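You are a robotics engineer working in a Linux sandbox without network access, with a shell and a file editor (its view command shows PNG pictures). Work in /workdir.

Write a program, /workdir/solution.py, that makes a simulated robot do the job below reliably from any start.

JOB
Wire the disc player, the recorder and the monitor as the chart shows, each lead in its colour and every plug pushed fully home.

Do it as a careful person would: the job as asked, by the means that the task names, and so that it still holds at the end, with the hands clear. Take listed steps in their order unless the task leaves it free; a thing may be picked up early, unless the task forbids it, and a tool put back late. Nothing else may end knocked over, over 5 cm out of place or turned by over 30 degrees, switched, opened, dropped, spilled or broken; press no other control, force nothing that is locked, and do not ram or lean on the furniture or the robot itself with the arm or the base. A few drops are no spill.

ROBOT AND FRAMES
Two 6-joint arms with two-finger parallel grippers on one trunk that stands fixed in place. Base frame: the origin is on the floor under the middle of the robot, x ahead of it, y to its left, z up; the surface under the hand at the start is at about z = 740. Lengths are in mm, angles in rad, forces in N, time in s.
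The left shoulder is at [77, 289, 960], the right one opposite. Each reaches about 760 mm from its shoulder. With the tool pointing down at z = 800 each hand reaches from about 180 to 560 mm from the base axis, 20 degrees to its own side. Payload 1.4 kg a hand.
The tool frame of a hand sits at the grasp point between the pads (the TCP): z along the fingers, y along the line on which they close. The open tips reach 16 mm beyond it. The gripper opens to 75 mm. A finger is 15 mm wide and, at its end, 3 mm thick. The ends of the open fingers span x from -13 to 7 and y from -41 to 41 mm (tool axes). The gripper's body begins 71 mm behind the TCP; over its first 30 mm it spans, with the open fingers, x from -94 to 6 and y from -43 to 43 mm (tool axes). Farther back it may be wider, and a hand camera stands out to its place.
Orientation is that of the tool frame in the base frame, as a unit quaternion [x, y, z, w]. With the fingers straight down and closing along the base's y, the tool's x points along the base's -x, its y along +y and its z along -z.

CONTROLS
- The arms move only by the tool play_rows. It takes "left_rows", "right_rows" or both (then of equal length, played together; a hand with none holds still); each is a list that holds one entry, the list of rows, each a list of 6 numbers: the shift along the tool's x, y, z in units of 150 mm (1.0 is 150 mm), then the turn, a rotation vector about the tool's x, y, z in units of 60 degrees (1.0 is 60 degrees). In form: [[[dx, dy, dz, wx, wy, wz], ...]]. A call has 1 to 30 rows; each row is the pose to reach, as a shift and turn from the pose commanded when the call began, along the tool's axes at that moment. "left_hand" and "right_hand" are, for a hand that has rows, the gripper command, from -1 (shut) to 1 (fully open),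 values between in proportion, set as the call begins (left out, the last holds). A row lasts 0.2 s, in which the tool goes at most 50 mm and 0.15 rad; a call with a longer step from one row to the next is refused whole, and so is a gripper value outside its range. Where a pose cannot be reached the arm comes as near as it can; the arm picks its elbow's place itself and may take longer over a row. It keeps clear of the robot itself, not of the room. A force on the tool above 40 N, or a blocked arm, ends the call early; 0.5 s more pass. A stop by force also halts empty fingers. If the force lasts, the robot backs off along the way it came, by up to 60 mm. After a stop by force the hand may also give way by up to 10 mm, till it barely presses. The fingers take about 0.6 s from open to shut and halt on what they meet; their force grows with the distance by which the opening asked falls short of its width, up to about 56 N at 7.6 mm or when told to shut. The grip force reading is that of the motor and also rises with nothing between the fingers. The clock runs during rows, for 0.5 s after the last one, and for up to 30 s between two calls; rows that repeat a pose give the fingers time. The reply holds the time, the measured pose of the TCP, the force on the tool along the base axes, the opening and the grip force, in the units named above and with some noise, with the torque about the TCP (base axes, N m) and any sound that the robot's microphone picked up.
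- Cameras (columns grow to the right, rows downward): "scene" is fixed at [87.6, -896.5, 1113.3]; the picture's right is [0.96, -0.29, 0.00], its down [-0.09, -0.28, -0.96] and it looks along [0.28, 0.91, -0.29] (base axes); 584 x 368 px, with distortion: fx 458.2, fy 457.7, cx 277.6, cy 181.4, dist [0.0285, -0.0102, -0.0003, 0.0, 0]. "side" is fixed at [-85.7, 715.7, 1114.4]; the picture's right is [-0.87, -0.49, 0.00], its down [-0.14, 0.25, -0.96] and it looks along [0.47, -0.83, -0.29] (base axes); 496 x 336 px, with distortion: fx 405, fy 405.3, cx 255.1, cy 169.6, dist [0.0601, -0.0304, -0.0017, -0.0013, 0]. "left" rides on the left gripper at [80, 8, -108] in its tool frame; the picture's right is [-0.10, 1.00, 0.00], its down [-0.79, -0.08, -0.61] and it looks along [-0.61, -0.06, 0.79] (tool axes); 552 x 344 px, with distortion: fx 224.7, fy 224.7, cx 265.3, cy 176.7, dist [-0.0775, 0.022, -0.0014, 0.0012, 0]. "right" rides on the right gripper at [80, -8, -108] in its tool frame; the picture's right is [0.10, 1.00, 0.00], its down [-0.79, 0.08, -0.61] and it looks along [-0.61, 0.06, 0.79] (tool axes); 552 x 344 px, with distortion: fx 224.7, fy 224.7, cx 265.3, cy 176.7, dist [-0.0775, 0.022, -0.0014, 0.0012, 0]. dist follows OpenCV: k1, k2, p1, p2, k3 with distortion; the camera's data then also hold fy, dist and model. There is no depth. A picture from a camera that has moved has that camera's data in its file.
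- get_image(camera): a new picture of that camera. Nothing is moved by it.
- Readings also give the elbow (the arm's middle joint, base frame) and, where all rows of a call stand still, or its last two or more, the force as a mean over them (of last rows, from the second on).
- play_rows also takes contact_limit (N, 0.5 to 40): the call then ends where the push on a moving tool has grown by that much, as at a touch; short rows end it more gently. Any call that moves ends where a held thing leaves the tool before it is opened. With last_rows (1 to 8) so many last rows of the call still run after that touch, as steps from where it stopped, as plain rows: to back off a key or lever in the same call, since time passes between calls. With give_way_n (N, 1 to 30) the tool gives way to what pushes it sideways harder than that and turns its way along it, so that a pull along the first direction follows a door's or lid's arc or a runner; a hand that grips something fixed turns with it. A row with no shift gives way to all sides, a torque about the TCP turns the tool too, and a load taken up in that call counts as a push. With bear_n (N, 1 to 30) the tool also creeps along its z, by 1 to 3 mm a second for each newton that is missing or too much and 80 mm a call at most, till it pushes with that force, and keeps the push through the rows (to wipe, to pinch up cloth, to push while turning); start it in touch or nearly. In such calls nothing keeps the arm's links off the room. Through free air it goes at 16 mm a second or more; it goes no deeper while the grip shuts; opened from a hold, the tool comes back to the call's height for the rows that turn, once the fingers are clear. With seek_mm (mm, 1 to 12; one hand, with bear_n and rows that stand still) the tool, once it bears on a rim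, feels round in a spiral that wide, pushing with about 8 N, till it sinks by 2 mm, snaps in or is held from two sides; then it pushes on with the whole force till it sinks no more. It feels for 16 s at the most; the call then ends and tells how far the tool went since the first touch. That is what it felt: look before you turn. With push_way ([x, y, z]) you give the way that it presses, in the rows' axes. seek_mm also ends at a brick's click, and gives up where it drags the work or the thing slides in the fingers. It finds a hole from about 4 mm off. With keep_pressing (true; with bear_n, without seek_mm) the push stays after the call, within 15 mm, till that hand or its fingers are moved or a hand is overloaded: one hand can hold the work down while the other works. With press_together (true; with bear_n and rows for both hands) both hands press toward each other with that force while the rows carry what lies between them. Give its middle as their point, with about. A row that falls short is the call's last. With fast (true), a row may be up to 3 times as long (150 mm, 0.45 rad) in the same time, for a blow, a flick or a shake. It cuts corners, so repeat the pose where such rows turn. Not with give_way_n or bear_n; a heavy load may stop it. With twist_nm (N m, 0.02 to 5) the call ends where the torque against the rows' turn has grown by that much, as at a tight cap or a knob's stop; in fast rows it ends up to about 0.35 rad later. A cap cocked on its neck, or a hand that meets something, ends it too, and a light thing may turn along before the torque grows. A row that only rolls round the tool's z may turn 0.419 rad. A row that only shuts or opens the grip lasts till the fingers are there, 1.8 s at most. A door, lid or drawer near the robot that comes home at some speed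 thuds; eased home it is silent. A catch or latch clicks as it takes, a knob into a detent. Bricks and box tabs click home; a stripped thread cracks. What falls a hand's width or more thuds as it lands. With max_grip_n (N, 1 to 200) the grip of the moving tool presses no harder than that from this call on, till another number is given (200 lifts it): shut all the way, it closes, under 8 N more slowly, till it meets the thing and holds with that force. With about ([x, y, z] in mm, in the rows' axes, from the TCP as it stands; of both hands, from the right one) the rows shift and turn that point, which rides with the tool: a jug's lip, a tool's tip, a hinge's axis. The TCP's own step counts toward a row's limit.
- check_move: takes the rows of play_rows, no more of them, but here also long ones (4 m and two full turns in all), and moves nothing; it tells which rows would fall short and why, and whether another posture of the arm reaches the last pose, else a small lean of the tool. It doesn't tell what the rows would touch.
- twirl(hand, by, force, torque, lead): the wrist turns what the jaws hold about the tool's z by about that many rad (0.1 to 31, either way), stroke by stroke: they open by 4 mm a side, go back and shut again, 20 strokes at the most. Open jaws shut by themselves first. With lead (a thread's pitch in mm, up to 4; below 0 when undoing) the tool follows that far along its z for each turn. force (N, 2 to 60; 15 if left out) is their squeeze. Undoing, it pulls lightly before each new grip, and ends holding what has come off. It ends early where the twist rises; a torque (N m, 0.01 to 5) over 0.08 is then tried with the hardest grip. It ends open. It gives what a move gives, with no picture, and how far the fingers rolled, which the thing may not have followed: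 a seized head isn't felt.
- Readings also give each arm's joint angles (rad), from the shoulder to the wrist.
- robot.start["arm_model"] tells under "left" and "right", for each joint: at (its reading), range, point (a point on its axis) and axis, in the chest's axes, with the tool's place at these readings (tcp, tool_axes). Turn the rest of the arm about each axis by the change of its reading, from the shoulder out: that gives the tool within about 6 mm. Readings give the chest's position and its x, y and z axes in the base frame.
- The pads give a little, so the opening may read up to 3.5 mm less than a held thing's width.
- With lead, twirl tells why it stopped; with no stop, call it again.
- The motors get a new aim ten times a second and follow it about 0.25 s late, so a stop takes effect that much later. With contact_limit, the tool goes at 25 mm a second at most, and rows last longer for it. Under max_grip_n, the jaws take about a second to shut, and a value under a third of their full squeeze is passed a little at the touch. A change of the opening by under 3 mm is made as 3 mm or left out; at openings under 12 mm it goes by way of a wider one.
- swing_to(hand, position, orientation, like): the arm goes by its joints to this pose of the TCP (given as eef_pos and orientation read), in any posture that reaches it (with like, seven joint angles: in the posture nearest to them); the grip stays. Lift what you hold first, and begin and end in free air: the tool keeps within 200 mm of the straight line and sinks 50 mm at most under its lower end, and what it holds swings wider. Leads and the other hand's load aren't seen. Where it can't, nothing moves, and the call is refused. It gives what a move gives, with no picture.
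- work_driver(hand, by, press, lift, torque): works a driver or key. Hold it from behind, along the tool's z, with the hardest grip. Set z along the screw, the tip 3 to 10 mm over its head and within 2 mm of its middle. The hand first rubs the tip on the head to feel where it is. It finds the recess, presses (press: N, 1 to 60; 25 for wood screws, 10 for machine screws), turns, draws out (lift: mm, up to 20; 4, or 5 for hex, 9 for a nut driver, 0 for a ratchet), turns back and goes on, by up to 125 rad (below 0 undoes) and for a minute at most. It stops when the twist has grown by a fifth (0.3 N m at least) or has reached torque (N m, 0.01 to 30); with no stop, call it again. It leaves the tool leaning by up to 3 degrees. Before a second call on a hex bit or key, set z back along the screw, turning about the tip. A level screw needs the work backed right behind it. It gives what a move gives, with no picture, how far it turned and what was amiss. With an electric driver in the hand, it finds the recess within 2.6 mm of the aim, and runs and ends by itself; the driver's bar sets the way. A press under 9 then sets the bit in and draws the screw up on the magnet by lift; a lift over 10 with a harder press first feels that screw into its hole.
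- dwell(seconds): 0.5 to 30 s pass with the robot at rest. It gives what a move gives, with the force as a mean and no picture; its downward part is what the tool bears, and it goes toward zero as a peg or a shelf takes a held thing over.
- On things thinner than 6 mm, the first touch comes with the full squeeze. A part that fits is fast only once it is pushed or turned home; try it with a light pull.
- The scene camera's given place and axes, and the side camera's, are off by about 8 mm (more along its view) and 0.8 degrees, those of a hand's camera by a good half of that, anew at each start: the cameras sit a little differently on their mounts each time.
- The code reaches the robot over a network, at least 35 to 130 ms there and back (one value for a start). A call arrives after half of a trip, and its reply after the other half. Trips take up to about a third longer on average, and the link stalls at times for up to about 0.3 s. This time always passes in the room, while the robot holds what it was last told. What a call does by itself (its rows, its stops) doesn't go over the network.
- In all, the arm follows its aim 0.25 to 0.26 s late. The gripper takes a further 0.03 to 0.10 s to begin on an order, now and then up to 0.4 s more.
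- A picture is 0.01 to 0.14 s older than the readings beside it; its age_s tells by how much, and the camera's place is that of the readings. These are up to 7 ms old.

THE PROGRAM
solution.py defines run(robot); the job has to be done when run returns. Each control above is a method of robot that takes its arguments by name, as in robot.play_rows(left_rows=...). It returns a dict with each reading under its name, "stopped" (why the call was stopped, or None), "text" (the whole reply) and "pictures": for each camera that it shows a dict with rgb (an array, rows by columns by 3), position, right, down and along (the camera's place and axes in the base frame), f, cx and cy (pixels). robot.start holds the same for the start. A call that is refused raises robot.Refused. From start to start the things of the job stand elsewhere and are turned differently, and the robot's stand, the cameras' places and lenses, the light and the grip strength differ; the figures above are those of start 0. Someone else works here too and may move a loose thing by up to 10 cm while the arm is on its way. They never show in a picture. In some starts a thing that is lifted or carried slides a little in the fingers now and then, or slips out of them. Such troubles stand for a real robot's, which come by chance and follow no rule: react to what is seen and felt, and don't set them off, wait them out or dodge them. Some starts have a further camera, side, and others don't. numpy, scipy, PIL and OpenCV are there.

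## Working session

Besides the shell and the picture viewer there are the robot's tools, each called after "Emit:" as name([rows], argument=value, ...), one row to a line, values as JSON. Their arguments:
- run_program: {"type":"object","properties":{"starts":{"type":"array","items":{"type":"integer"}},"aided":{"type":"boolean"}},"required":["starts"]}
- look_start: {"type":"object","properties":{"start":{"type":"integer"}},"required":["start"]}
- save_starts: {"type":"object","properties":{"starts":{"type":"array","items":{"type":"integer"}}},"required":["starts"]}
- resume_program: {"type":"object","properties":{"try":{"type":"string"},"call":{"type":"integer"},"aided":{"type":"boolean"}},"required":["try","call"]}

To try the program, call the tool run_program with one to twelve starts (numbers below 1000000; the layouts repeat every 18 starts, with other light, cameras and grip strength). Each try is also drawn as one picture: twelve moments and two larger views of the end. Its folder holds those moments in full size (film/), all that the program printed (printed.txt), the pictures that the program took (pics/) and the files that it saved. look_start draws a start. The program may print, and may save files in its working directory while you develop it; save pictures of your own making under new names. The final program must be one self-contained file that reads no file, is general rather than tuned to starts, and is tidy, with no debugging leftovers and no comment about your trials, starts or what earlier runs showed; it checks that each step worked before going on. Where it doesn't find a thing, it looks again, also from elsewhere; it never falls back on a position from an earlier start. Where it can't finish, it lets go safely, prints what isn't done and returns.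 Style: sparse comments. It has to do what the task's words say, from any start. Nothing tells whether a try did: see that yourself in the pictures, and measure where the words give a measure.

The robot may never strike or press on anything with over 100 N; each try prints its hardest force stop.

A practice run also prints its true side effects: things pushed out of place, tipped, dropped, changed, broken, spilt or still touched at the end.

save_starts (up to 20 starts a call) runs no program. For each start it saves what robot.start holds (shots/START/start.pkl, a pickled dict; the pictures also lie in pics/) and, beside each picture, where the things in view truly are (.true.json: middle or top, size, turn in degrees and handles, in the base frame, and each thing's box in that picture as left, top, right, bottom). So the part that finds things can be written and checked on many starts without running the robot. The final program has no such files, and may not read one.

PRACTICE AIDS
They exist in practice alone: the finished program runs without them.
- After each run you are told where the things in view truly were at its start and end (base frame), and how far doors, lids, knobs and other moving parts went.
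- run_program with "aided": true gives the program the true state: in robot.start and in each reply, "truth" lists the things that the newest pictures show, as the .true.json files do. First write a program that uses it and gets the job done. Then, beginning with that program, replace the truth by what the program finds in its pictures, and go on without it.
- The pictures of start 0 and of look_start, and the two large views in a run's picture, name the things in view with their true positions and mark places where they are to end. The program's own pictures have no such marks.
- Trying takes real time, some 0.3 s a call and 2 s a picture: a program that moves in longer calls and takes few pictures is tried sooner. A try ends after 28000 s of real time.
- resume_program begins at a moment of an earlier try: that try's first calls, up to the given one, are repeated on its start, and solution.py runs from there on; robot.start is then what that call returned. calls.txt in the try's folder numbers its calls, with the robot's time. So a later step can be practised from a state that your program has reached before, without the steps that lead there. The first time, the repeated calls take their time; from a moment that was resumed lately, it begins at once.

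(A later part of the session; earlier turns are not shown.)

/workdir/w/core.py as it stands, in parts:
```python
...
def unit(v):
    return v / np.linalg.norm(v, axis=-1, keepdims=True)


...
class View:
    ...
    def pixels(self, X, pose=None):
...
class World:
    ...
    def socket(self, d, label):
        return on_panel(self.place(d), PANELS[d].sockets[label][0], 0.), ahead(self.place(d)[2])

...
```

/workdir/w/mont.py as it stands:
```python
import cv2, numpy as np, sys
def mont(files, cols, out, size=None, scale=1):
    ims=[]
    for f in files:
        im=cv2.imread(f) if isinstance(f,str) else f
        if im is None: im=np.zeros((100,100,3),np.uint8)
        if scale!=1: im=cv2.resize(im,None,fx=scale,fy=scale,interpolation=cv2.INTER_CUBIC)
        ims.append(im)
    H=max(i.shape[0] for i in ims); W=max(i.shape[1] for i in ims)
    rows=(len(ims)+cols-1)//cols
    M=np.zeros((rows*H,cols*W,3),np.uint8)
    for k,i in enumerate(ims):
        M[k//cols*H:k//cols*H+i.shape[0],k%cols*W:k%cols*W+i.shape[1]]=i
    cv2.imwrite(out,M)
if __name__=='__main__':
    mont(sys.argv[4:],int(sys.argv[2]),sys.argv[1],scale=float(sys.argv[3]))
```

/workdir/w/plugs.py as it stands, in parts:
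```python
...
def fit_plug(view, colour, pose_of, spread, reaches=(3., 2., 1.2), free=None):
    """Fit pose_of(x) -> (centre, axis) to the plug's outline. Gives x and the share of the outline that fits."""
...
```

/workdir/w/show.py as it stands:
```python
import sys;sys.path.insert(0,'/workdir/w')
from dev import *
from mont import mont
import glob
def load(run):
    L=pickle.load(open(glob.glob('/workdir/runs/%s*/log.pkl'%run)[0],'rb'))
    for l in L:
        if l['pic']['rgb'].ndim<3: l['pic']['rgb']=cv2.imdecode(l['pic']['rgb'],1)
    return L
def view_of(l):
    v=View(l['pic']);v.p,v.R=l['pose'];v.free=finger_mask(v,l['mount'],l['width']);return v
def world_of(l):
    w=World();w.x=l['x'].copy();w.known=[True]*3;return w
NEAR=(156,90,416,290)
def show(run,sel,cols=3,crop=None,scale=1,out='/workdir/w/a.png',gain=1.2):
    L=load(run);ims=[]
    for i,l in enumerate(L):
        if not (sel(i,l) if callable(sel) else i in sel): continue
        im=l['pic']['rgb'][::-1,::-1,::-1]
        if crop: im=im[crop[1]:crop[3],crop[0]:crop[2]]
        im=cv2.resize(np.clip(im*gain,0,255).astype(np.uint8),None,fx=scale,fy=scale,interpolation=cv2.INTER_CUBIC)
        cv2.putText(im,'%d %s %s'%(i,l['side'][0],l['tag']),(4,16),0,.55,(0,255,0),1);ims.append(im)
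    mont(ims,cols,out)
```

View /workdir/w/a.png

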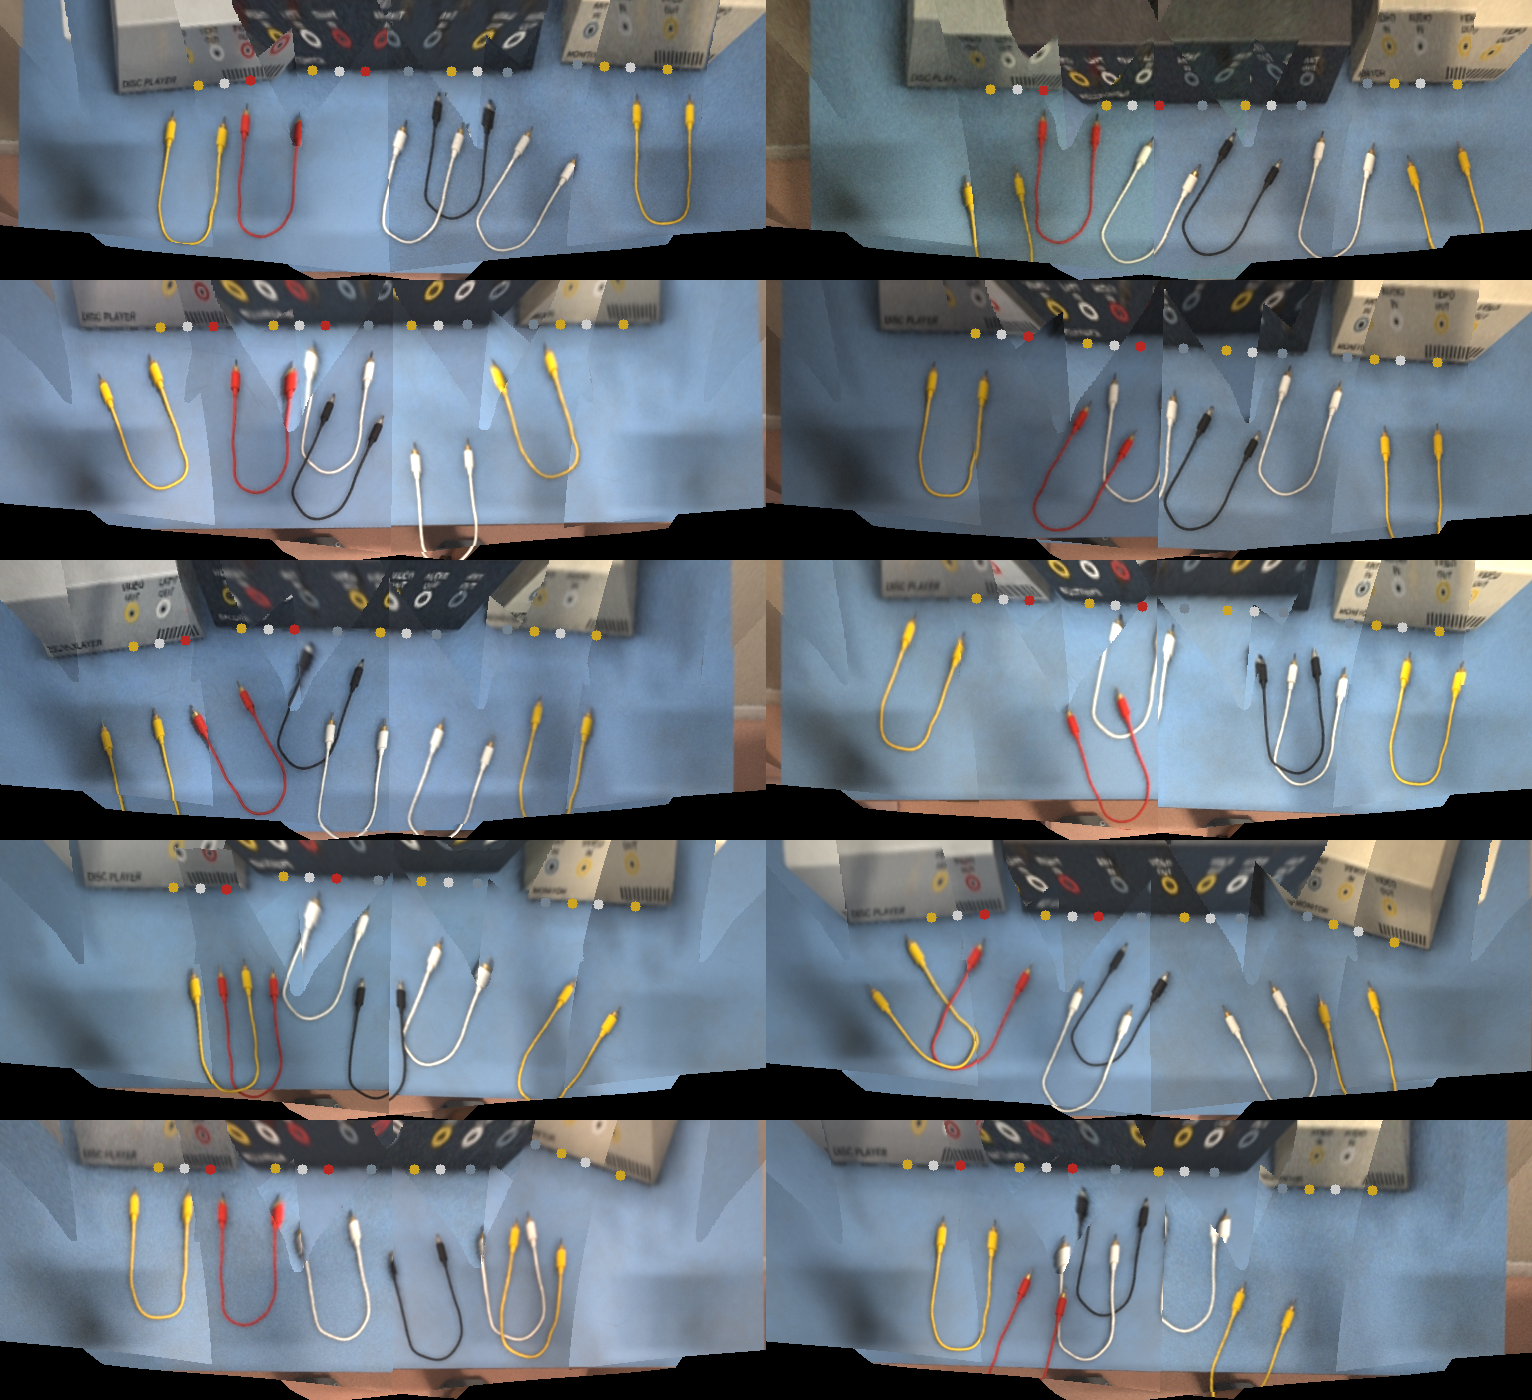

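View /workdir/w/b.png

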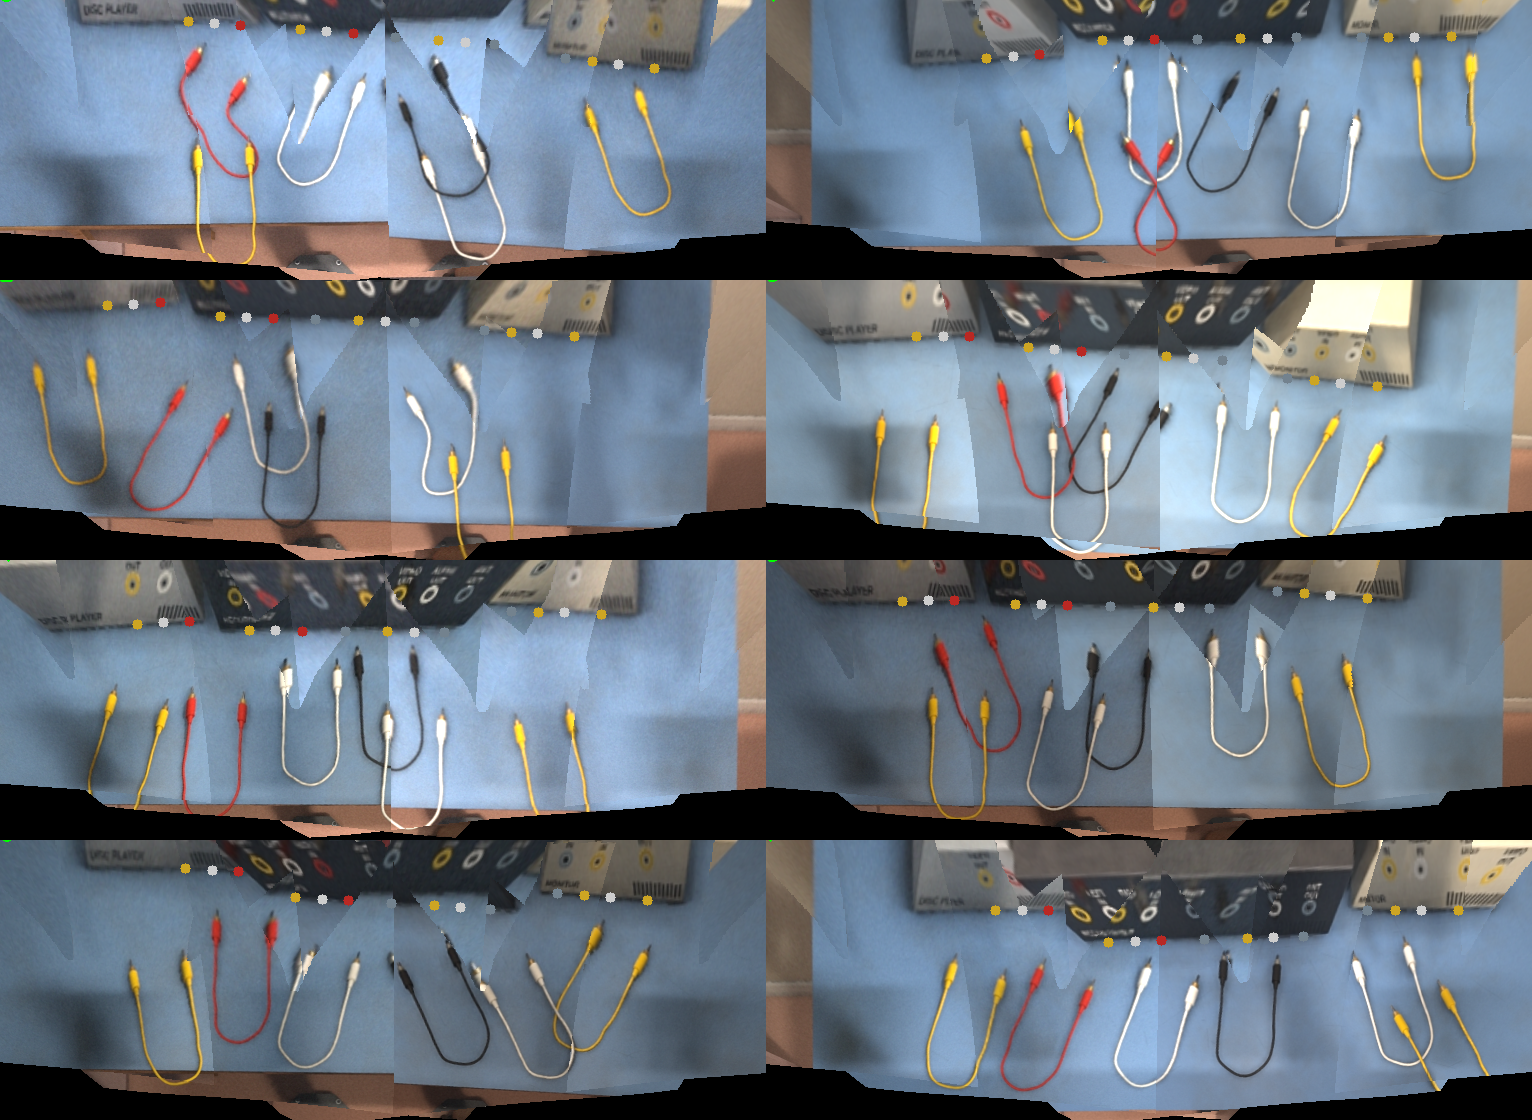

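```bash
cd /workdir/w; cat > t8.py <<'E'
from show import *
def loop(a,wa,b,wb,length=300,drop=25,n=25):
    t=np.linspace(0,1,n)[:,None];a=a-wa*40;b=b-wb*40
    for k in np.arange(20,260,2.):
        X=(1-t)**3*a+3*(1-t)**2*t*(a-wa*k)+3*(1-t)*t*t*(b-wb*k)+t**3*b
        out=np.minimum(((a+b)/2-X)@unit(wa+wb),1e9);X[:,2]-=drop*np.clip(out/out.max(),0,1)**1.6
        if np.linalg.norm(np.diff(X,axis=0),axis=1).sum()>length: break
    return X
if __name__=='__main__':
  ims=[]
  for run,sel in (('013_start1',[-4,-3,-2,-1]),('013_start4',[-2,-1]),('013_start3',[58,59]),('012_start0',[-4,-1])):
    L=load(run)
    for i in sel:
        l=L[i];v=view_of(l);w=world_of(l);im=np.clip(v.rgb[...,::-1]*1.3,0,255).astype(np.uint8).copy()
        for col,s1,s2 in CHART:
            X=loop(*w.socket(*s1),*w.socket(*s2))
            for p in v.pixels(X): cv2.circle(im,(int(p[0]),int(p[1])),1,(0,255,0) if col!='white' else (255,0,255),-1)
        ims.append(cv2.resize(im[::-1,::-1][40:300,20:530],None,fx=1.25,fy=1.25))
  mont(ims,2,'a.png')
E
python t8.py
```

```text
(no output)
```

View /workdir/w/a.png

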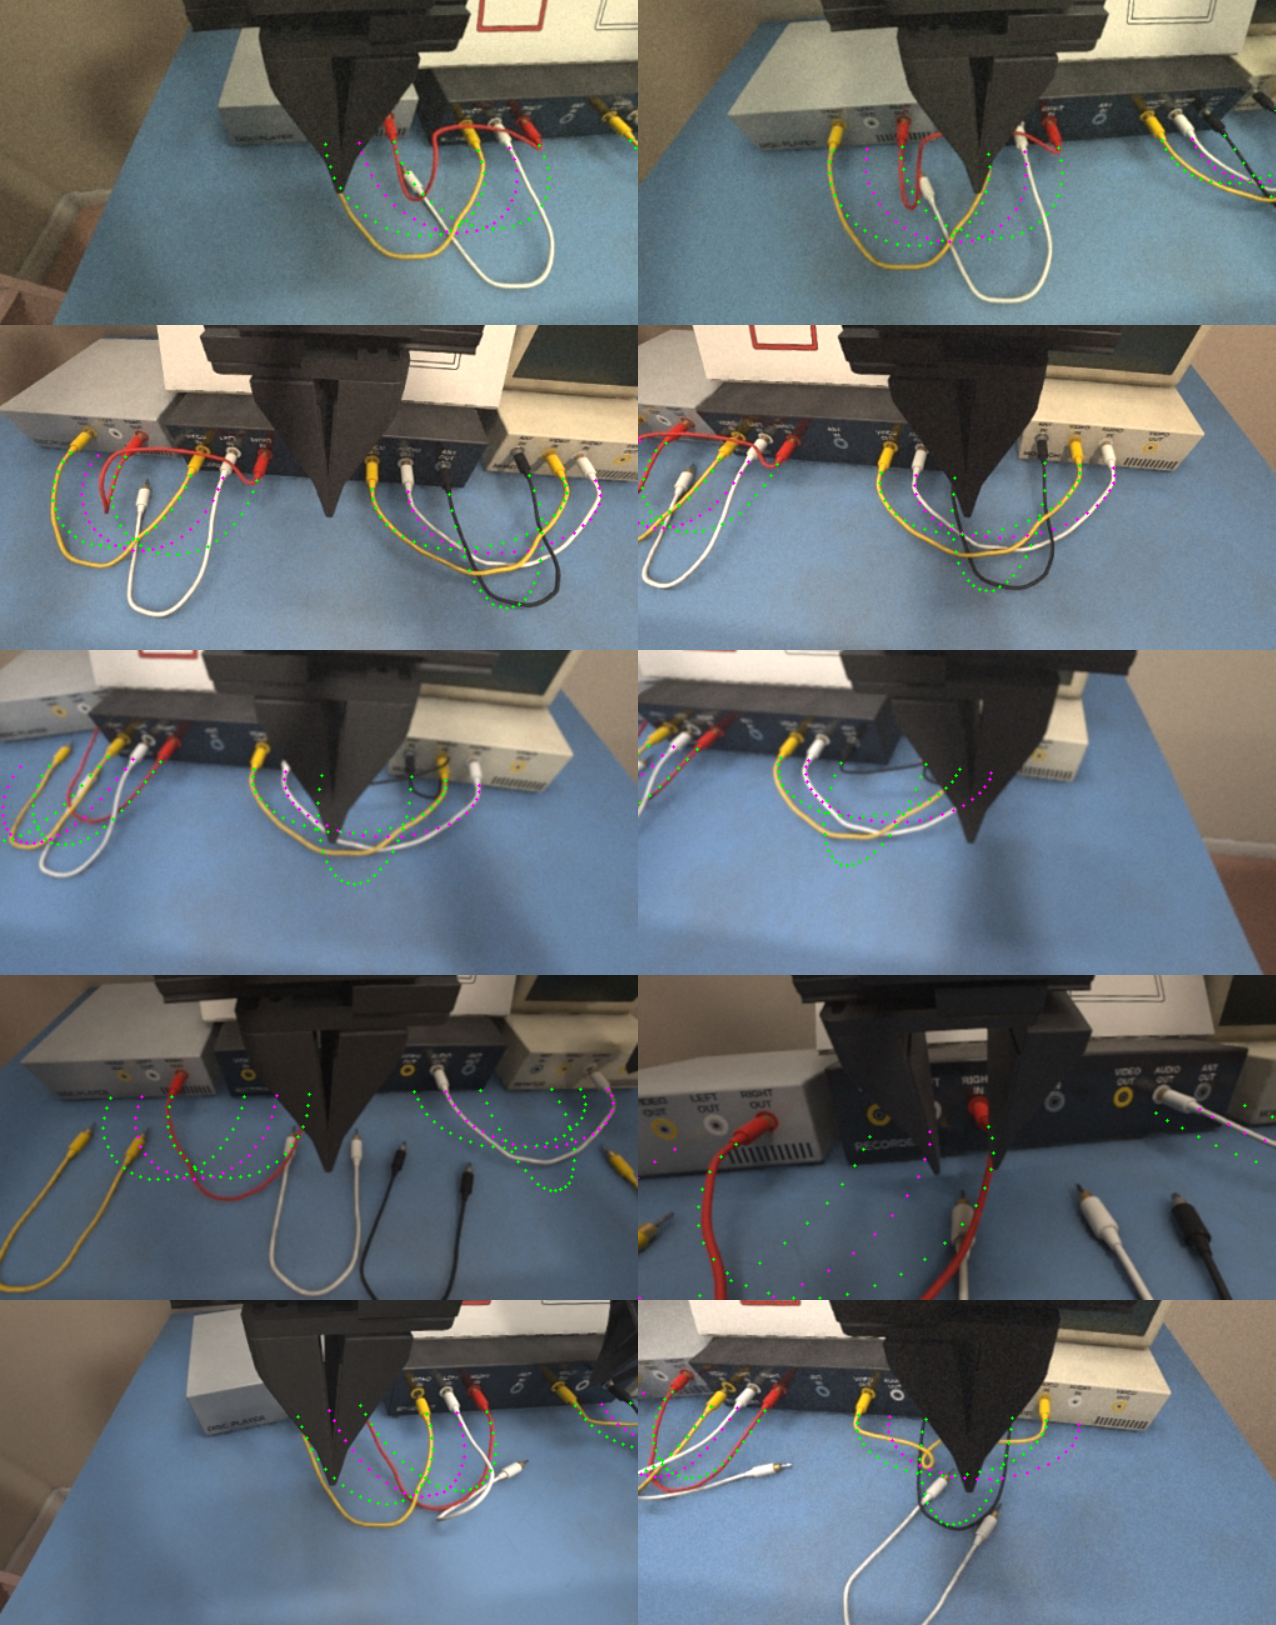

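```bash
cd /workdir/w; cat > t9.py <<'E'
from show import *
ims=[]
def infit(l,col,centre=GRIP):
    v=view_of(l);v.p,v.R=l['mount'];v.free[:]=1
    N=np.cross(AXIS,[0,1,0]);N*=-np.sign(N[2])
    def pose(x): return centre+AXIS*x[0]+N*x[1]+np.array([0,x[2],0]),unit(AXIS+N*x[3]+np.array([0,x[4],0]))
    x,q=fit_plug(v,col,pose,np.array([4,1.5,.5,.12,.03]))
    return v,x,q,pose
for run in ('013_start1','013_start2','013_start3','013_start4'):
    L=load(run)
    for i,l in enumerate(L):
        if l['tag']=='plug_in' and L[i-1]['tag']=='take':
            col=l['lead'];s='%s %d %s'%(run[-1],i,col[0])
            for j in (i-1,i,i+1):
                m=L[j];v,x,q,pose=infit(m,col);p,R=m['tool'];c=p+R@GRIP
                T=[t for t in m['truth'] if t['name']==col+' plug'];t=min(T,key=lambda t:np.linalg.norm(t['centre']-c))
                tt=(t['tilt']-90-np.degrees(np.arcsin((R@AXIS)[2]))) if np.linalg.norm(t['centre']-c)<50 else np.nan
                s+=' | %4.1f %4.1f %4.1f t%5.1f y%4.1f q%.2f T%5.1f'%(*x[:3],*np.degrees(x[3:]),q,tt)
                if run[-1] in '24' and j<i+2 and len(ims)<48:
                    k=4;pc=v.pixels(GRIP).astype(int);im=cv2.resize(np.clip(v.rgb[pc[1]-35:pc[1]+30,pc[0]-20:pc[0]+20,::-1]*1.6,0,255).astype(np.uint8),None,fx=k,fy=k,interpolation=cv2.INTER_CUBIC)
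                    for e,g in zip(*v.last[:2]): cv2.circle(im,tuple(((e-pc+[20.5,35.5])*k).astype(int)),1,(0,255,0) if g else (0,0,255),-1)
                    ims.append(im[::-1,::-1])
            print(s)
mont(ims,12,'a.png')
E
python t9.py
```

```text
1 16 r |  5.7 -1.2 -0.8 t -2.3 y-1.1 q0.92 T  0.4 |  4.8 -2.0 -0.3 t  0.1 y 0.2 q1.00 T  0.8 |  4.4 -1.9 -0.5 t -0.2 y-0.6 q0.96 T  0.5
1 28 r |  5.6 -2.4 -0.5 t -1.3 y-0.4 q0.92 T  0.1 |  5.0 -2.5 -0.2 t -0.8 y 0.2 q1.00 T  0.3 |  5.3 -2.3 -0.2 t  1.0 y 0.2 q1.00 T  0.5
1 40 w |  4.6 -0.1  0.3 t  5.3 y-0.2 q0.81 T  nan |  4.7 -0.4  0.0 t 13.3 y-1.2 q0.92 T  nan |  3.6 -1.8  0.3 t -1.3 y-0.0 q0.92 T  nan
1 53 w |  4.7 -0.7  0.3 t  7.7 y-0.3 q0.77 T  nan |  4.1 -0.6  0.4 t 12.0 y-0.2 q0.88 T  nan |  3.6 -2.2  0.3 t -3.4 y 0.2 q1.00 T  nan
1 64 w | -2.2  0.4 -0.2 t 15.0 y-0.3 q0.73 T  0.2 |  3.1 -1.3 -0.4 t 10.1 y 2.7 q0.77 T  0.8 | -8.8  0.1  0.2 t -2.0 y 0.4 q0.81 T -0.2
1 74 w |  6.5 -0.1 -0.3 t  8.8 y-0.4 q0.69 T  0.4 |  3.1 -2.2 -0.3 t -2.8 y-1.1 q0.85 T  1.0 |  2.8 -1.9 -0.2 t -3.2 y-0.5 q0.81 T  0.5
1 85 y |  5.4 -2.4 -0.4 t -0.8 y 0.1 q1.00 T  0.1 |  4.2 -1.6 -0.4 t -1.0 y-0.3 q0.88 T  0.3 |  4.0 -1.6 -0.4 t  0.1 y-0.5 q1.00 T -0.1
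1 96 y |  4.6 -1.6 -0.6 t -3.9 y-0.5 q0.96 T  0.5 |  6.2 -2.2 -0.2 t  0.3 y 0.5 q1.00 T  0.1 |  5.7 -2.0 -0.4 t -0.4 y-0.6 q1.00 T  0.4
1 107 b |  3.9 -1.6  0.5 t -2.4 y-0.1 q0.69 T  0.3 |  2.1 -0.4  0.2 t -5.2 y 0.7 q0.81 T  0.2 |  4.2 -1.5  0.2 t -4.4 y 0.5 q0.88 T -0.1
1 118 b |  0.6  0.2  0.5 t -0.3 y 2.2 q0.69 T -0.3 |  1.7 -1.2  0.2 t -4.9 y 1.2 q0.62 T -0.3 |  2.0  0.7  0.9 t  4.4 y 3.6 q0.81 T -0.1
1 129 y |  7.5 -2.2  0.2 t -1.0 y-0.3 q1.00 T -0.1 |  7.0 -2.1  0.2 t -0.7 y-0.5 q0.96 T  0.2 |  7.1 -2.0  0.2 t -1.1 y-0.0 q0.96 T  0.2
1 140 y |  3.5 -2.3  0.0 t -5.4 y 0.8 q0.73 T -1.5 |  3.3 -2.9  0.2 t -0.8 y-0.3 q1.00 T -0.5 |  2.5 -2.8  0.1 t -5.6 y 0.5 q1.00 T -1.6
2 16 r |  5.0 -2.5 -0.1 t  2.5 y 0.1 q1.00 T  0.4 |  4.6 -2.2 -0.2 t  2.6 y 0.2 q0.88 T  1.0 |  3.8 -1.9 -0.3 t  1.8 y-1.0 q0.96 T  0.1
2 27 r |  5.9 -2.0 -0.1 t  0.6 y-0.0 q0.81 T  0.4 |  8.3 -3.1 -0.4 t  2.7 y-0.5 q1.00 T  1.2 |  6.8 -2.5 -0.3 t  2.6 y-0.8 q0.96 T  0.5
2 38 w |  4.2 -3.8  0.4 t-15.4 y 2.0 q0.96 T  nan |  6.0 -1.0 -0.0 t  8.6 y 0.1 q0.88 T  nan |  3.8 -1.4 -0.1 t -2.6 y-0.2 q0.88 T  nan
2 48 w |  3.7 -0.1 -0.2 t  6.6 y-0.4 q0.77 T  nan |  4.9 -1.2 -0.0 t  6.3 y 0.1 q0.96 T  nan |  2.4 -1.7 -0.0 t -4.2 y-0.1 q1.00 T  nan
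2 109 b | -5.1  1.3 -1.0 t-17.5 y 3.8 q0.69 T -1.5 | -5.9 -0.4  0.1 t-11.1 y-0.5 q0.77 T -1.0 | -5.3 -0.9  0.1 t -9.3 y-0.8 q0.92 T -1.4
2 120 b | -4.9 -0.3 -0.1 t -8.0 y 0.7 q0.50 T -4.9 | -4.2 -0.5  0.4 t-10.1 y 0.5 q0.88 T -4.1 | -0.2 -0.7  0.5 t-17.1 y 2.7 q0.73 T -4.3
2 132 y | -2.4 -3.2  0.0 t-11.5 y-3.0 q1.00 T -0.9 | -0.9 -5.1  0.3 t -2.4 y 0.8 q0.88 T -0.6 | -1.9 -1.1  0.2 t 26.0 y 0.1 q0.73 T -0.4
2 145 y | -0.3 -3.6  0.4 t -1.8 y 0.3 q1.00 T -0.9 | -0.1 -3.6  0.3 t -0.5 y-0.0 q1.00 T -0.1 | -1.3 -2.7  0.1 t  0.3 y-0.3 q1.00 T -0.6
3 16 r |  2.4 -1.2 -0.3 t -2.1 y-0.5 q0.92 T -2.2 |  4.3 -2.7 -0.3 t -1.3 y-0.1 q1.00 T -1.6 |  4.0 -2.7 -0.4 t -1.1 y-0.5 q1.00 T -1.5
3 27 r |  2.7 -2.3 -0.1 t  1.4 y-0.1 q1.00 T -0.1 |  3.7 -2.7 -0.1 t  1.3 y 0.9 q0.92 T  0.2 |  4.3 -3.1 -0.4 t  1.1 y-0.2 q0.96 T -0.4
3 39 w |  3.2 -1.3  0.2 t -3.3 y 0.5 q0.92 T  nan |  4.5 -2.1  0.3 t -0.2 y 0.4 q0.96 T  nan |  4.6 -2.0  0.2 t -1.0 y 0.5 q1.00 T  nan
3 51 w |  4.7 -1.2  0.4 t  7.6 y 0.5 q0.77 T  nan |  4.7 -1.3  0.1 t  8.4 y-0.7 q1.00 T  nan |  3.3 -2.1  0.0 t -2.3 y 0.0 q1.00 T  nan
3 62 w | -2.9 -0.7 -0.1 t  6.7 y 0.9 q0.69 T  0.9 |  3.6 -2.4 -0.4 t -7.1 y 0.3 q0.88 T  1.3 | -1.5 -1.1 -0.2 t -1.7 y 0.2 q0.85 T  1.5
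3 72 w |  4.1  2.2  0.3 t  0.8 y 0.3 q0.54 T  0.3 |  8.5 -2.6 -0.3 t  1.1 y-0.8 q0.96 T  0.3 |  8.6 -2.6 -0.2 t  0.2 y-0.4 q0.96 T -0.2
3 82 y |  3.0 -1.6 -0.3 t -0.2 y-0.1 q0.92 T  0.1 |  2.4 -1.3 -0.4 t -1.8 y-1.4 q0.85 T  0.1 | -2.1  0.6 -0.7 t -4.6 y-3.0 q0.92 T  0.1
3 92 y |  4.4 -2.4 -0.2 t -2.1 y-0.2 q1.00 T  0.3 |  4.5 -2.2 -0.4 t  1.5 y-0.8 q1.00 T  0.4 |  5.1 -2.5 -0.3 t  4.6 y-0.5 q0.96 T  0.4
3 102 b |  0.5 -0.1  0.2 t -2.9 y-1.0 q0.69 T -0.1 |  1.4 -0.5  0.6 t -3.7 y 0.0 q0.85 T  0.4 |  2.0 -1.1  0.5 t -1.9 y-0.9 q0.92 T -0.1
3 113 b | -3.2 -0.4 -0.5 t  2.4 y 3.7 q0.69 T -0.2 |  3.7 -2.3  0.6 t -3.8 y 0.8 q0.96 T  0.1 |  2.0 -1.9  0.4 t -3.4 y-0.4 q0.92 T  0.4
3 124 y |  5.0 -1.7  0.3 t -0.2 y 0.1 q1.00 T  0.3 |  6.0 -2.6  0.1 t  0.1 y-0.1 q1.00 T  0.3 |  6.4 -3.0  0.4 t -2.4 y 0.9 q1.00 T  0.4
3 134 y |  2.0 -0.7  0.2 t -8.5 y 1.2 q1.00 T -0.2 |  2.3 -2.7  0.4 t  0.8 y 0.2 q1.00 T -0.2 |  2.1 -3.2  0.4 t -2.2 y 0.9 q1.00 T -0.2
4 16 r |  5.9 -3.0 -0.5 t -0.3 y-0.1 q1.00 T  0.3 |  4.8 -2.2 -0.1 t  1.4 y 0.8 q1.00 T -0.1 |  5.3 -2.4 -0.1 t  1.6 y 0.8 q1.00 T  0.3
4 29 r |  2.3 -2.1 -0.2 t  1.0 y-0.0 q1.00 T  0.1 |  3.9 -3.0 -0.3 t  2.1 y-0.2 q1.00 T  0.5 |  3.4 -2.6 -0.4 t  2.3 y-0.6 q0.96 T  0.3
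4 41 w |  5.6 -1.2 -0.3 t  4.7 y 0.4 q0.77 T  nan |  5.9 -2.8 -0.4 t -1.8 y-0.3 q1.00 T  nan |  5.2 -2.5 -0.3 t -1.5 y-0.5 q1.00 T  nan
4 52 w |  2.7 -0.2  0.4 t -5.1 y 2.0 q0.92 T  nan |  4.3 -0.4  0.2 t  6.4 y 0.6 q0.81 T  nan |  5.7  0.8  0.1 t 15.9 y-1.1 q0.77 T  nan
4 63 w |  2.9 -2.4  0.1 t 11.7 y 1.4 q0.81 T -1.4 |  3.3 -4.2 -0.2 t  3.0 y-1.4 q0.92 T -1.0 |  2.0 -2.2  0.1 t  9.6 y 0.4 q0.85 T -1.2
4 74 w | -2.0  1.2 -0.2 t  2.8 y-1.0 q0.69 T -5.2 |  1.2 -1.7 -0.2 t -3.5 y 0.6 q0.96 T -5.0 | -1.9 -0.9 -0.3 t -5.4 y-1.3 q1.00 T -5.1
4 85 y |  6.0 -2.6 -0.2 t  1.5 y 0.2 q1.00 T  0.3 |  5.8 -2.5 -0.2 t  1.9 y 0.3 q1.00 T  0.7 |  4.7 -2.0 -0.2 t  1.4 y 0.4 q1.00 T  0.6
4 97 y |  5.4 -2.4 -0.1 t  1.9 y 0.2 q0.96 T  0.1 |  5.0 -2.5 -0.2 t  1.2 y 0.0 q1.00 T  0.2 |  4.9 -2.4 -0.4 t  1.6 y-0.3 q1.00 T  0.2
4 123 b |  3.2 -1.3  0.4 t -1.7 y-0.2 q0.77 T  0.7 |  0.8 -0.3  0.4 t -6.3 y 1.4 q0.88 T  0.8 |  2.7 -1.6  0.6 t -3.5 y 0.4 q0.92 T  1.3
4 136 b |  3.6 -0.8  0.6 t  0.5 y 2.2 q0.65 T  0.2 |  3.0 -0.7  0.7 t -4.8 y 1.4 q0.92 T  0.9 |  2.2 -0.3  0.6 t -4.8 y 0.3 q0.85 T  1.0
4 148 y |  4.3 -1.8  0.2 t  0.9 y-0.5 q0.96 T  0.1 |  5.7 -2.8  0.3 t  0.5 y-0.4 q1.00 T  0.9 |  4.7 -2.4  0.3 t -0.6 y-0.1 q1.00 T  0.5
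4 160 y |  5.1 -1.9  0.4 t -0.6 y 1.8 q0.81 T -0.0 |  4.3 -1.8  0.4 t  0.7 y 0.7 q0.81 T  0.2 |  2.5 -3.0 -0.0 t-10.9 y 1.4 q1.00 T -0.1
```

View /workdir/w/a.png

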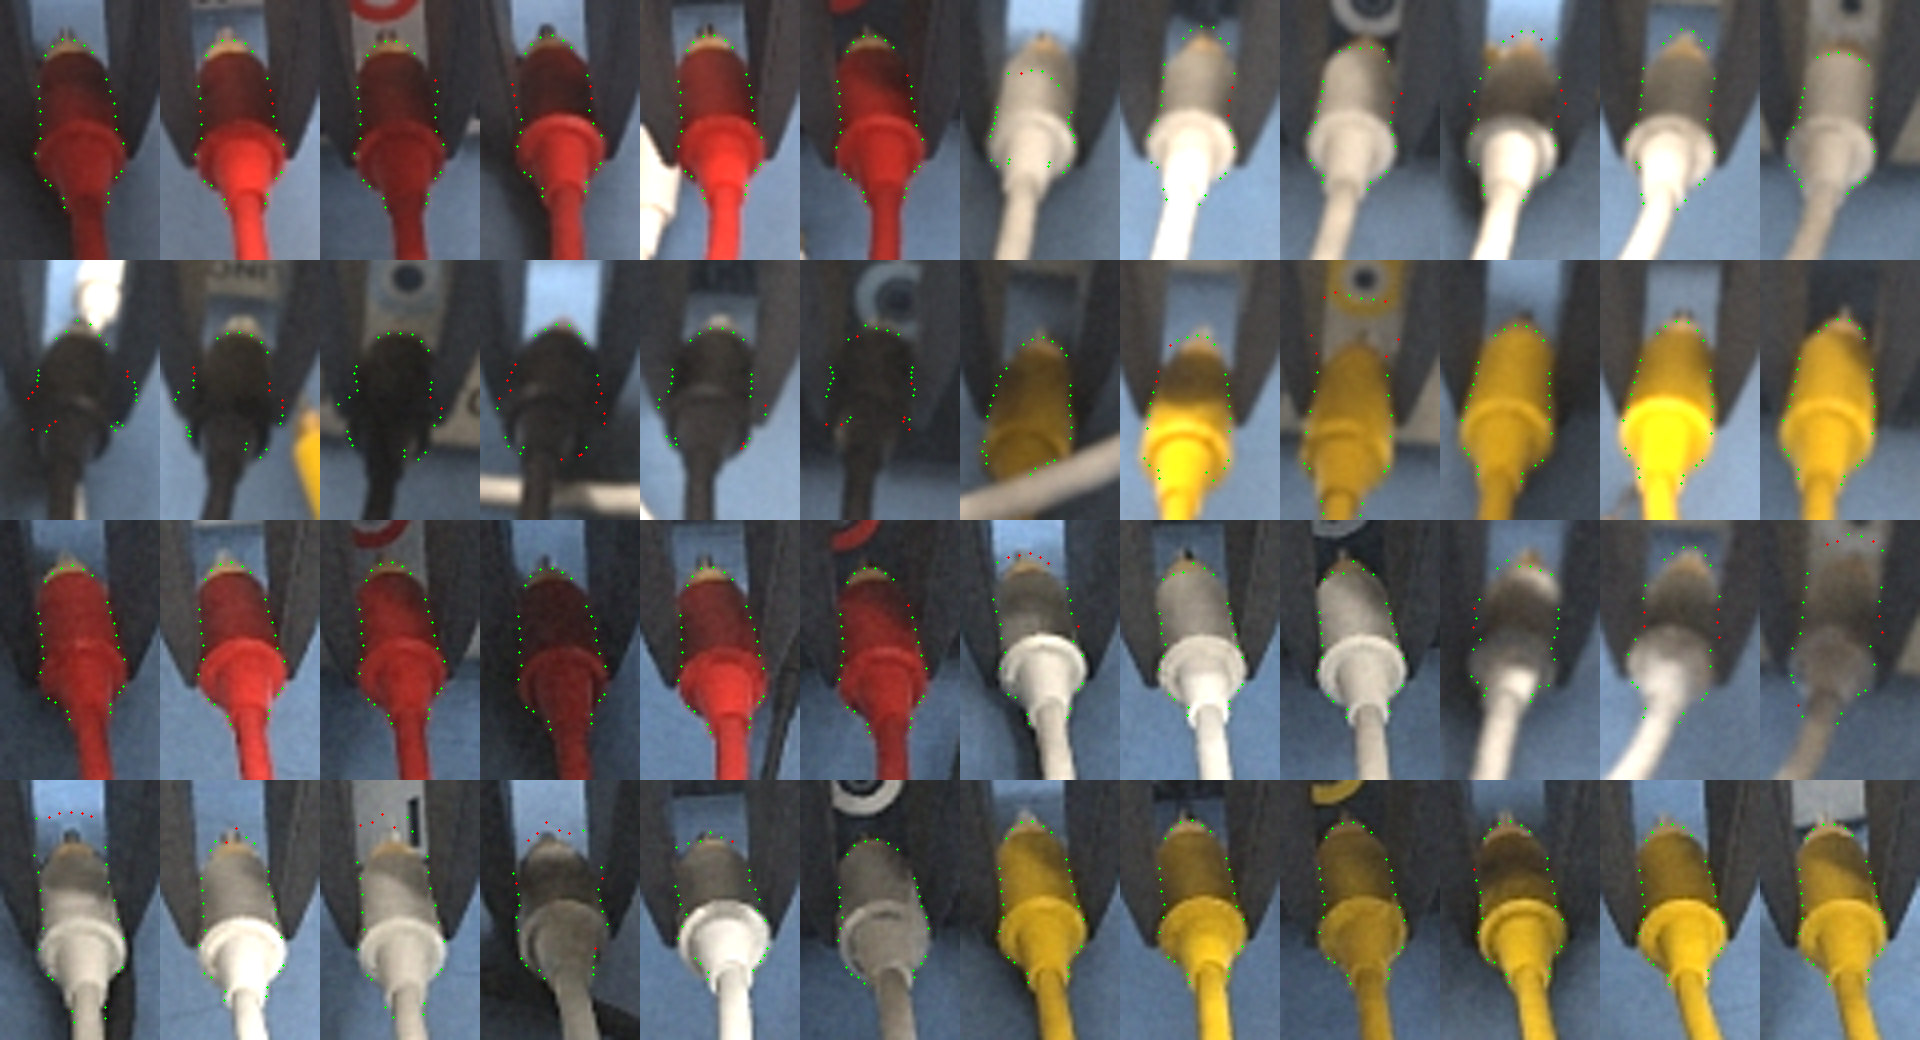

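```bash
cd /workdir/w; grep -vE "push|SNAP" ../runs/013_start4/dbg.txt | awk '/lead black/{f=1} f' | head -24 | cut -c1-170; python - <<'E'
from show import *
st=pickle.load(open('/workdir/runs/013_start4/snap_lead0.pkl','rb'));print(np.degrees(st['arms'][0].limits).T)
show('013_start4',[104,105,106,107,109,110,111,112],4,crop=(116,60,436,300),scale=1.1,gain=1.5)
E
```

```text
[310 #103] ==== lead black ((1, 'ANT OUT'), (2, 'ANT IN')) t 676
[312 #104] refind [<black 459 121 -29° w0.25>, <black 432 49 -29° w0.12>] [0 1]
[312 #104] next <black 432 49 -29° w2.05> (2, 'ANT IN') right True
[316 #105] seen [<black 430 51 -30° w0.56>]
[317 #105]    move right [426.   53.8 772.4] err [6.3 2.3 3. ]
[318 #106] seen [<black 430 53 -34° w0.30>]
[319 #106]    move right [426.1  55.2 755.9] err [ 9.6  9.4 16.5]
[327 #108] refind [<black 461 123 -29° w0.36>] [0 1]
[329 #109] refind [<black 458 124 -29° w0.75>, <black 432 52 -29° w0.49>, <black 194 -45 97° w0.17>] [0 1]
[329 #109] next <black 432 52 -29° w2.05> (2, 'ANT IN') right True
[333 #110] seen [<black 431 54 -32° w0.63>]
[335 #111] seen [<black 431 54 -35° w0.22>]
[336 #111]    move right [426.8  56.9 756. ] err [ 5.4  3.6 15.1]
[340 #112]    move right [420.6  83.7 831.2] err [5.7 0.6 8.2]
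[344 #113] refind [<black 460 123 -29° w0.21>] [0 1]
[346 #114] refind [<black 461 123 -29° w0.55>, <black 434 57 -27° w0.39>, <black 193 -42 97° w0.16>] [0 1]
[346 #114] next <black 434 57 -27° w2.05> (2, 'ANT IN') right True
[350 #115] seen [<black 433 59 -31° w0.64>]
[351 #115]    move right [429.5  61.2 772.6] err [ 8.5  8.4 12.2]
[352 #116] seen [<black 433 59 -32° w0.55>]
[353 #116]    move right [429.5  61.8 756.1] err [ 6.4  2.3 14.6]
[357 #117]    move right [424.9  89.7 829.2] err [4.2 0.5 8.1]
[361 #118] refind [<black 461 123 -29° w0.17>] [0 1]
[363 #119] refind [<black 458 125 -29° w0.58>, <black 435 58 -27° w0.47>, <black 193 -39 97° w0.17>] [0 1]
[[-148.  -88.    2.  -88.    2. -118.]
 [ 173.  118.  175.   88.  178.  118.]]
```

View /workdir/w/a.png

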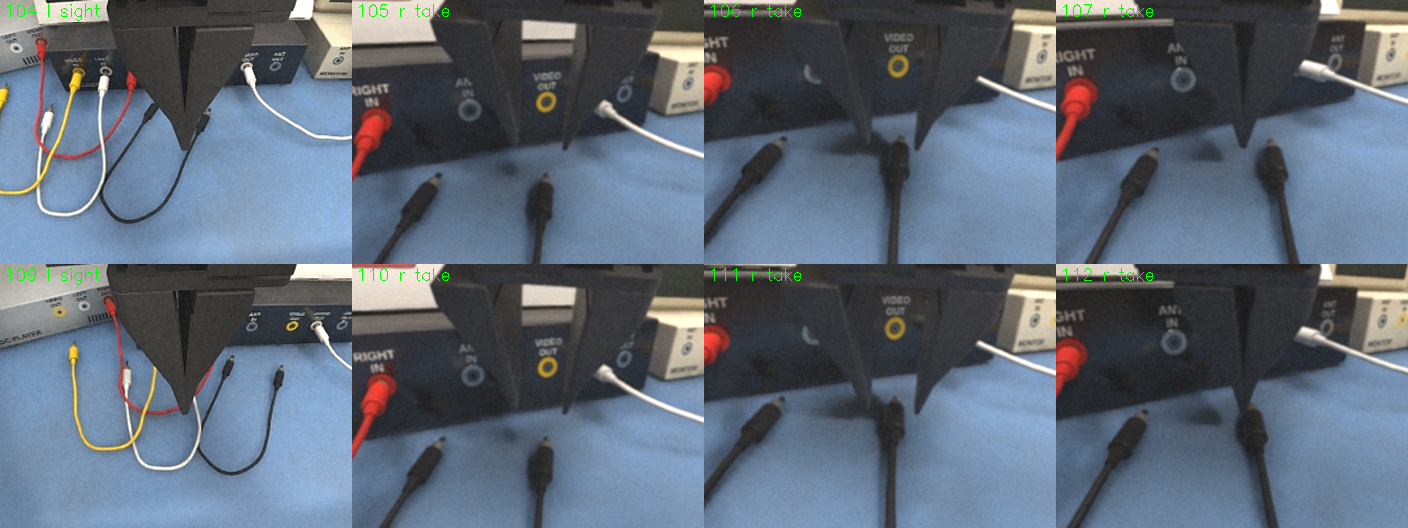

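```bash
cd /workdir/w; python - <<'E'
from show import *
np.set_printoptions(precision=3)
M=pickle.load(open('/workdir/runs/013_start4/moves.pkl','rb'))
st=pickle.load(open('/workdir/runs/013_start4/snap_lead4.pkl','rb'));a=st['arms'][1]
n=0
for i,m in enumerate(M):
    if m['side']=='right' and np.linalg.norm(m['err'])>7 and m['tag']=='take':
        for k in (i-1,i):
            m=M[k];print(k,m['tag'],'q',m['q'],'ord-q',m['order']-m['q'],'tgt-q',m['target']-m['q'],m['err'])
        n+=1
        if n>2: break
print(a.limits.T, a.points)
E
grep -n "TEXT" ../runs/013_start4/dbg.txt | cut -c1-260 | sed -n 1,30p | grep -v snap
```

```text
93 travel q [0.824 1.033 0.977 1.018 2.    1.246] ord-q [ 0.006  0.007  0.056 -0.036  0.02   0.006] tgt-q [ 0.006 -0.018  0.046 -0.021  0.01  -0.006] [4.888 3.387 2.483]
94 take q [0.827 1.084 1.005 0.946 2.005 1.278] ord-q [ 0.014  0.009  0.049 -0.026  0.024  0.012] tgt-q [ 0.009 -0.005  0.023  0.001  0.007  0.003] [6.253 2.28  3.048]
94 take q [0.827 1.084 1.005 0.946 2.005 1.278] ord-q [ 0.014  0.009  0.049 -0.026  0.024  0.012] tgt-q [ 0.009 -0.005  0.023  0.001  0.007  0.003] [6.253 2.28  3.048]
95 take q [0.84  1.138 0.909 1.004 2.025 1.36 ] ord-q [ 0.01   0.011  0.048 -0.013  0.014  0.015] tgt-q [-0.    -0.     0.065 -0.027 -0.007  0.005] [ 9.557  9.381 16.457]
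102 take q [0.836 1.101 0.974 0.99  2.011 1.309] ord-q [ 0.01   0.008  0.048 -0.033  0.022  0.013] tgt-q [ 0.002 -0.002  0.01  -0.005  0.001  0.003] [1.356 0.564 1.352]
103 take q [0.84  1.138 0.913 1.026 2.025 1.375] ord-q [ 0.01   0.023  0.018 -0.01   0.013  0.02 ] tgt-q [ 0.001  0.014  0.032 -0.025 -0.008  0.008] [ 5.352  3.612 15.106]
[[-2.583 -1.536  0.035 -1.536  0.035 -2.059]
 [ 3.019  2.059  3.054  1.536  3.107  2.059]] [[  59.9 -300.   919.1]
 [  74.  -285.8  960. ]
 [ 133.8 -225.5 1209.9]
 [ 310.7  -47.3 1234.7]
 [ 338.9  -19.  1161. ]
 [ 311.2  -46.8 1125.4]]
137:   TEXT 234 stopped in row 2 (left hand): the arm was blocked; the commanded pose is now the measured one ['stopped in row 2 (left hand): the arm was blocked; the commanded pose is now the measured one']
139:   TEXT 235 stopped in row 7 (left hand): the arm was blocked; the commanded pose is now the measured one ['stopped in row 7 (left hand): the arm was blocked; the commanded pose is now the measured one']
141:   TEXT 236 stopped in row 8 (left hand): the arm was blocked; the commanded pose is now the measured one ['stopped in row 8 (left hand): the arm was blocked; the commanded pose is now the measured one']
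151:   TEXT 250 stopped in row 3 (left hand): the force on the tool passed its limit at 40 N (the readings are from after the stop); the commanded pose is now the measured one ['stopped in row 3 (left hand): the force on the tool passed its limit at 40 N (the 
```

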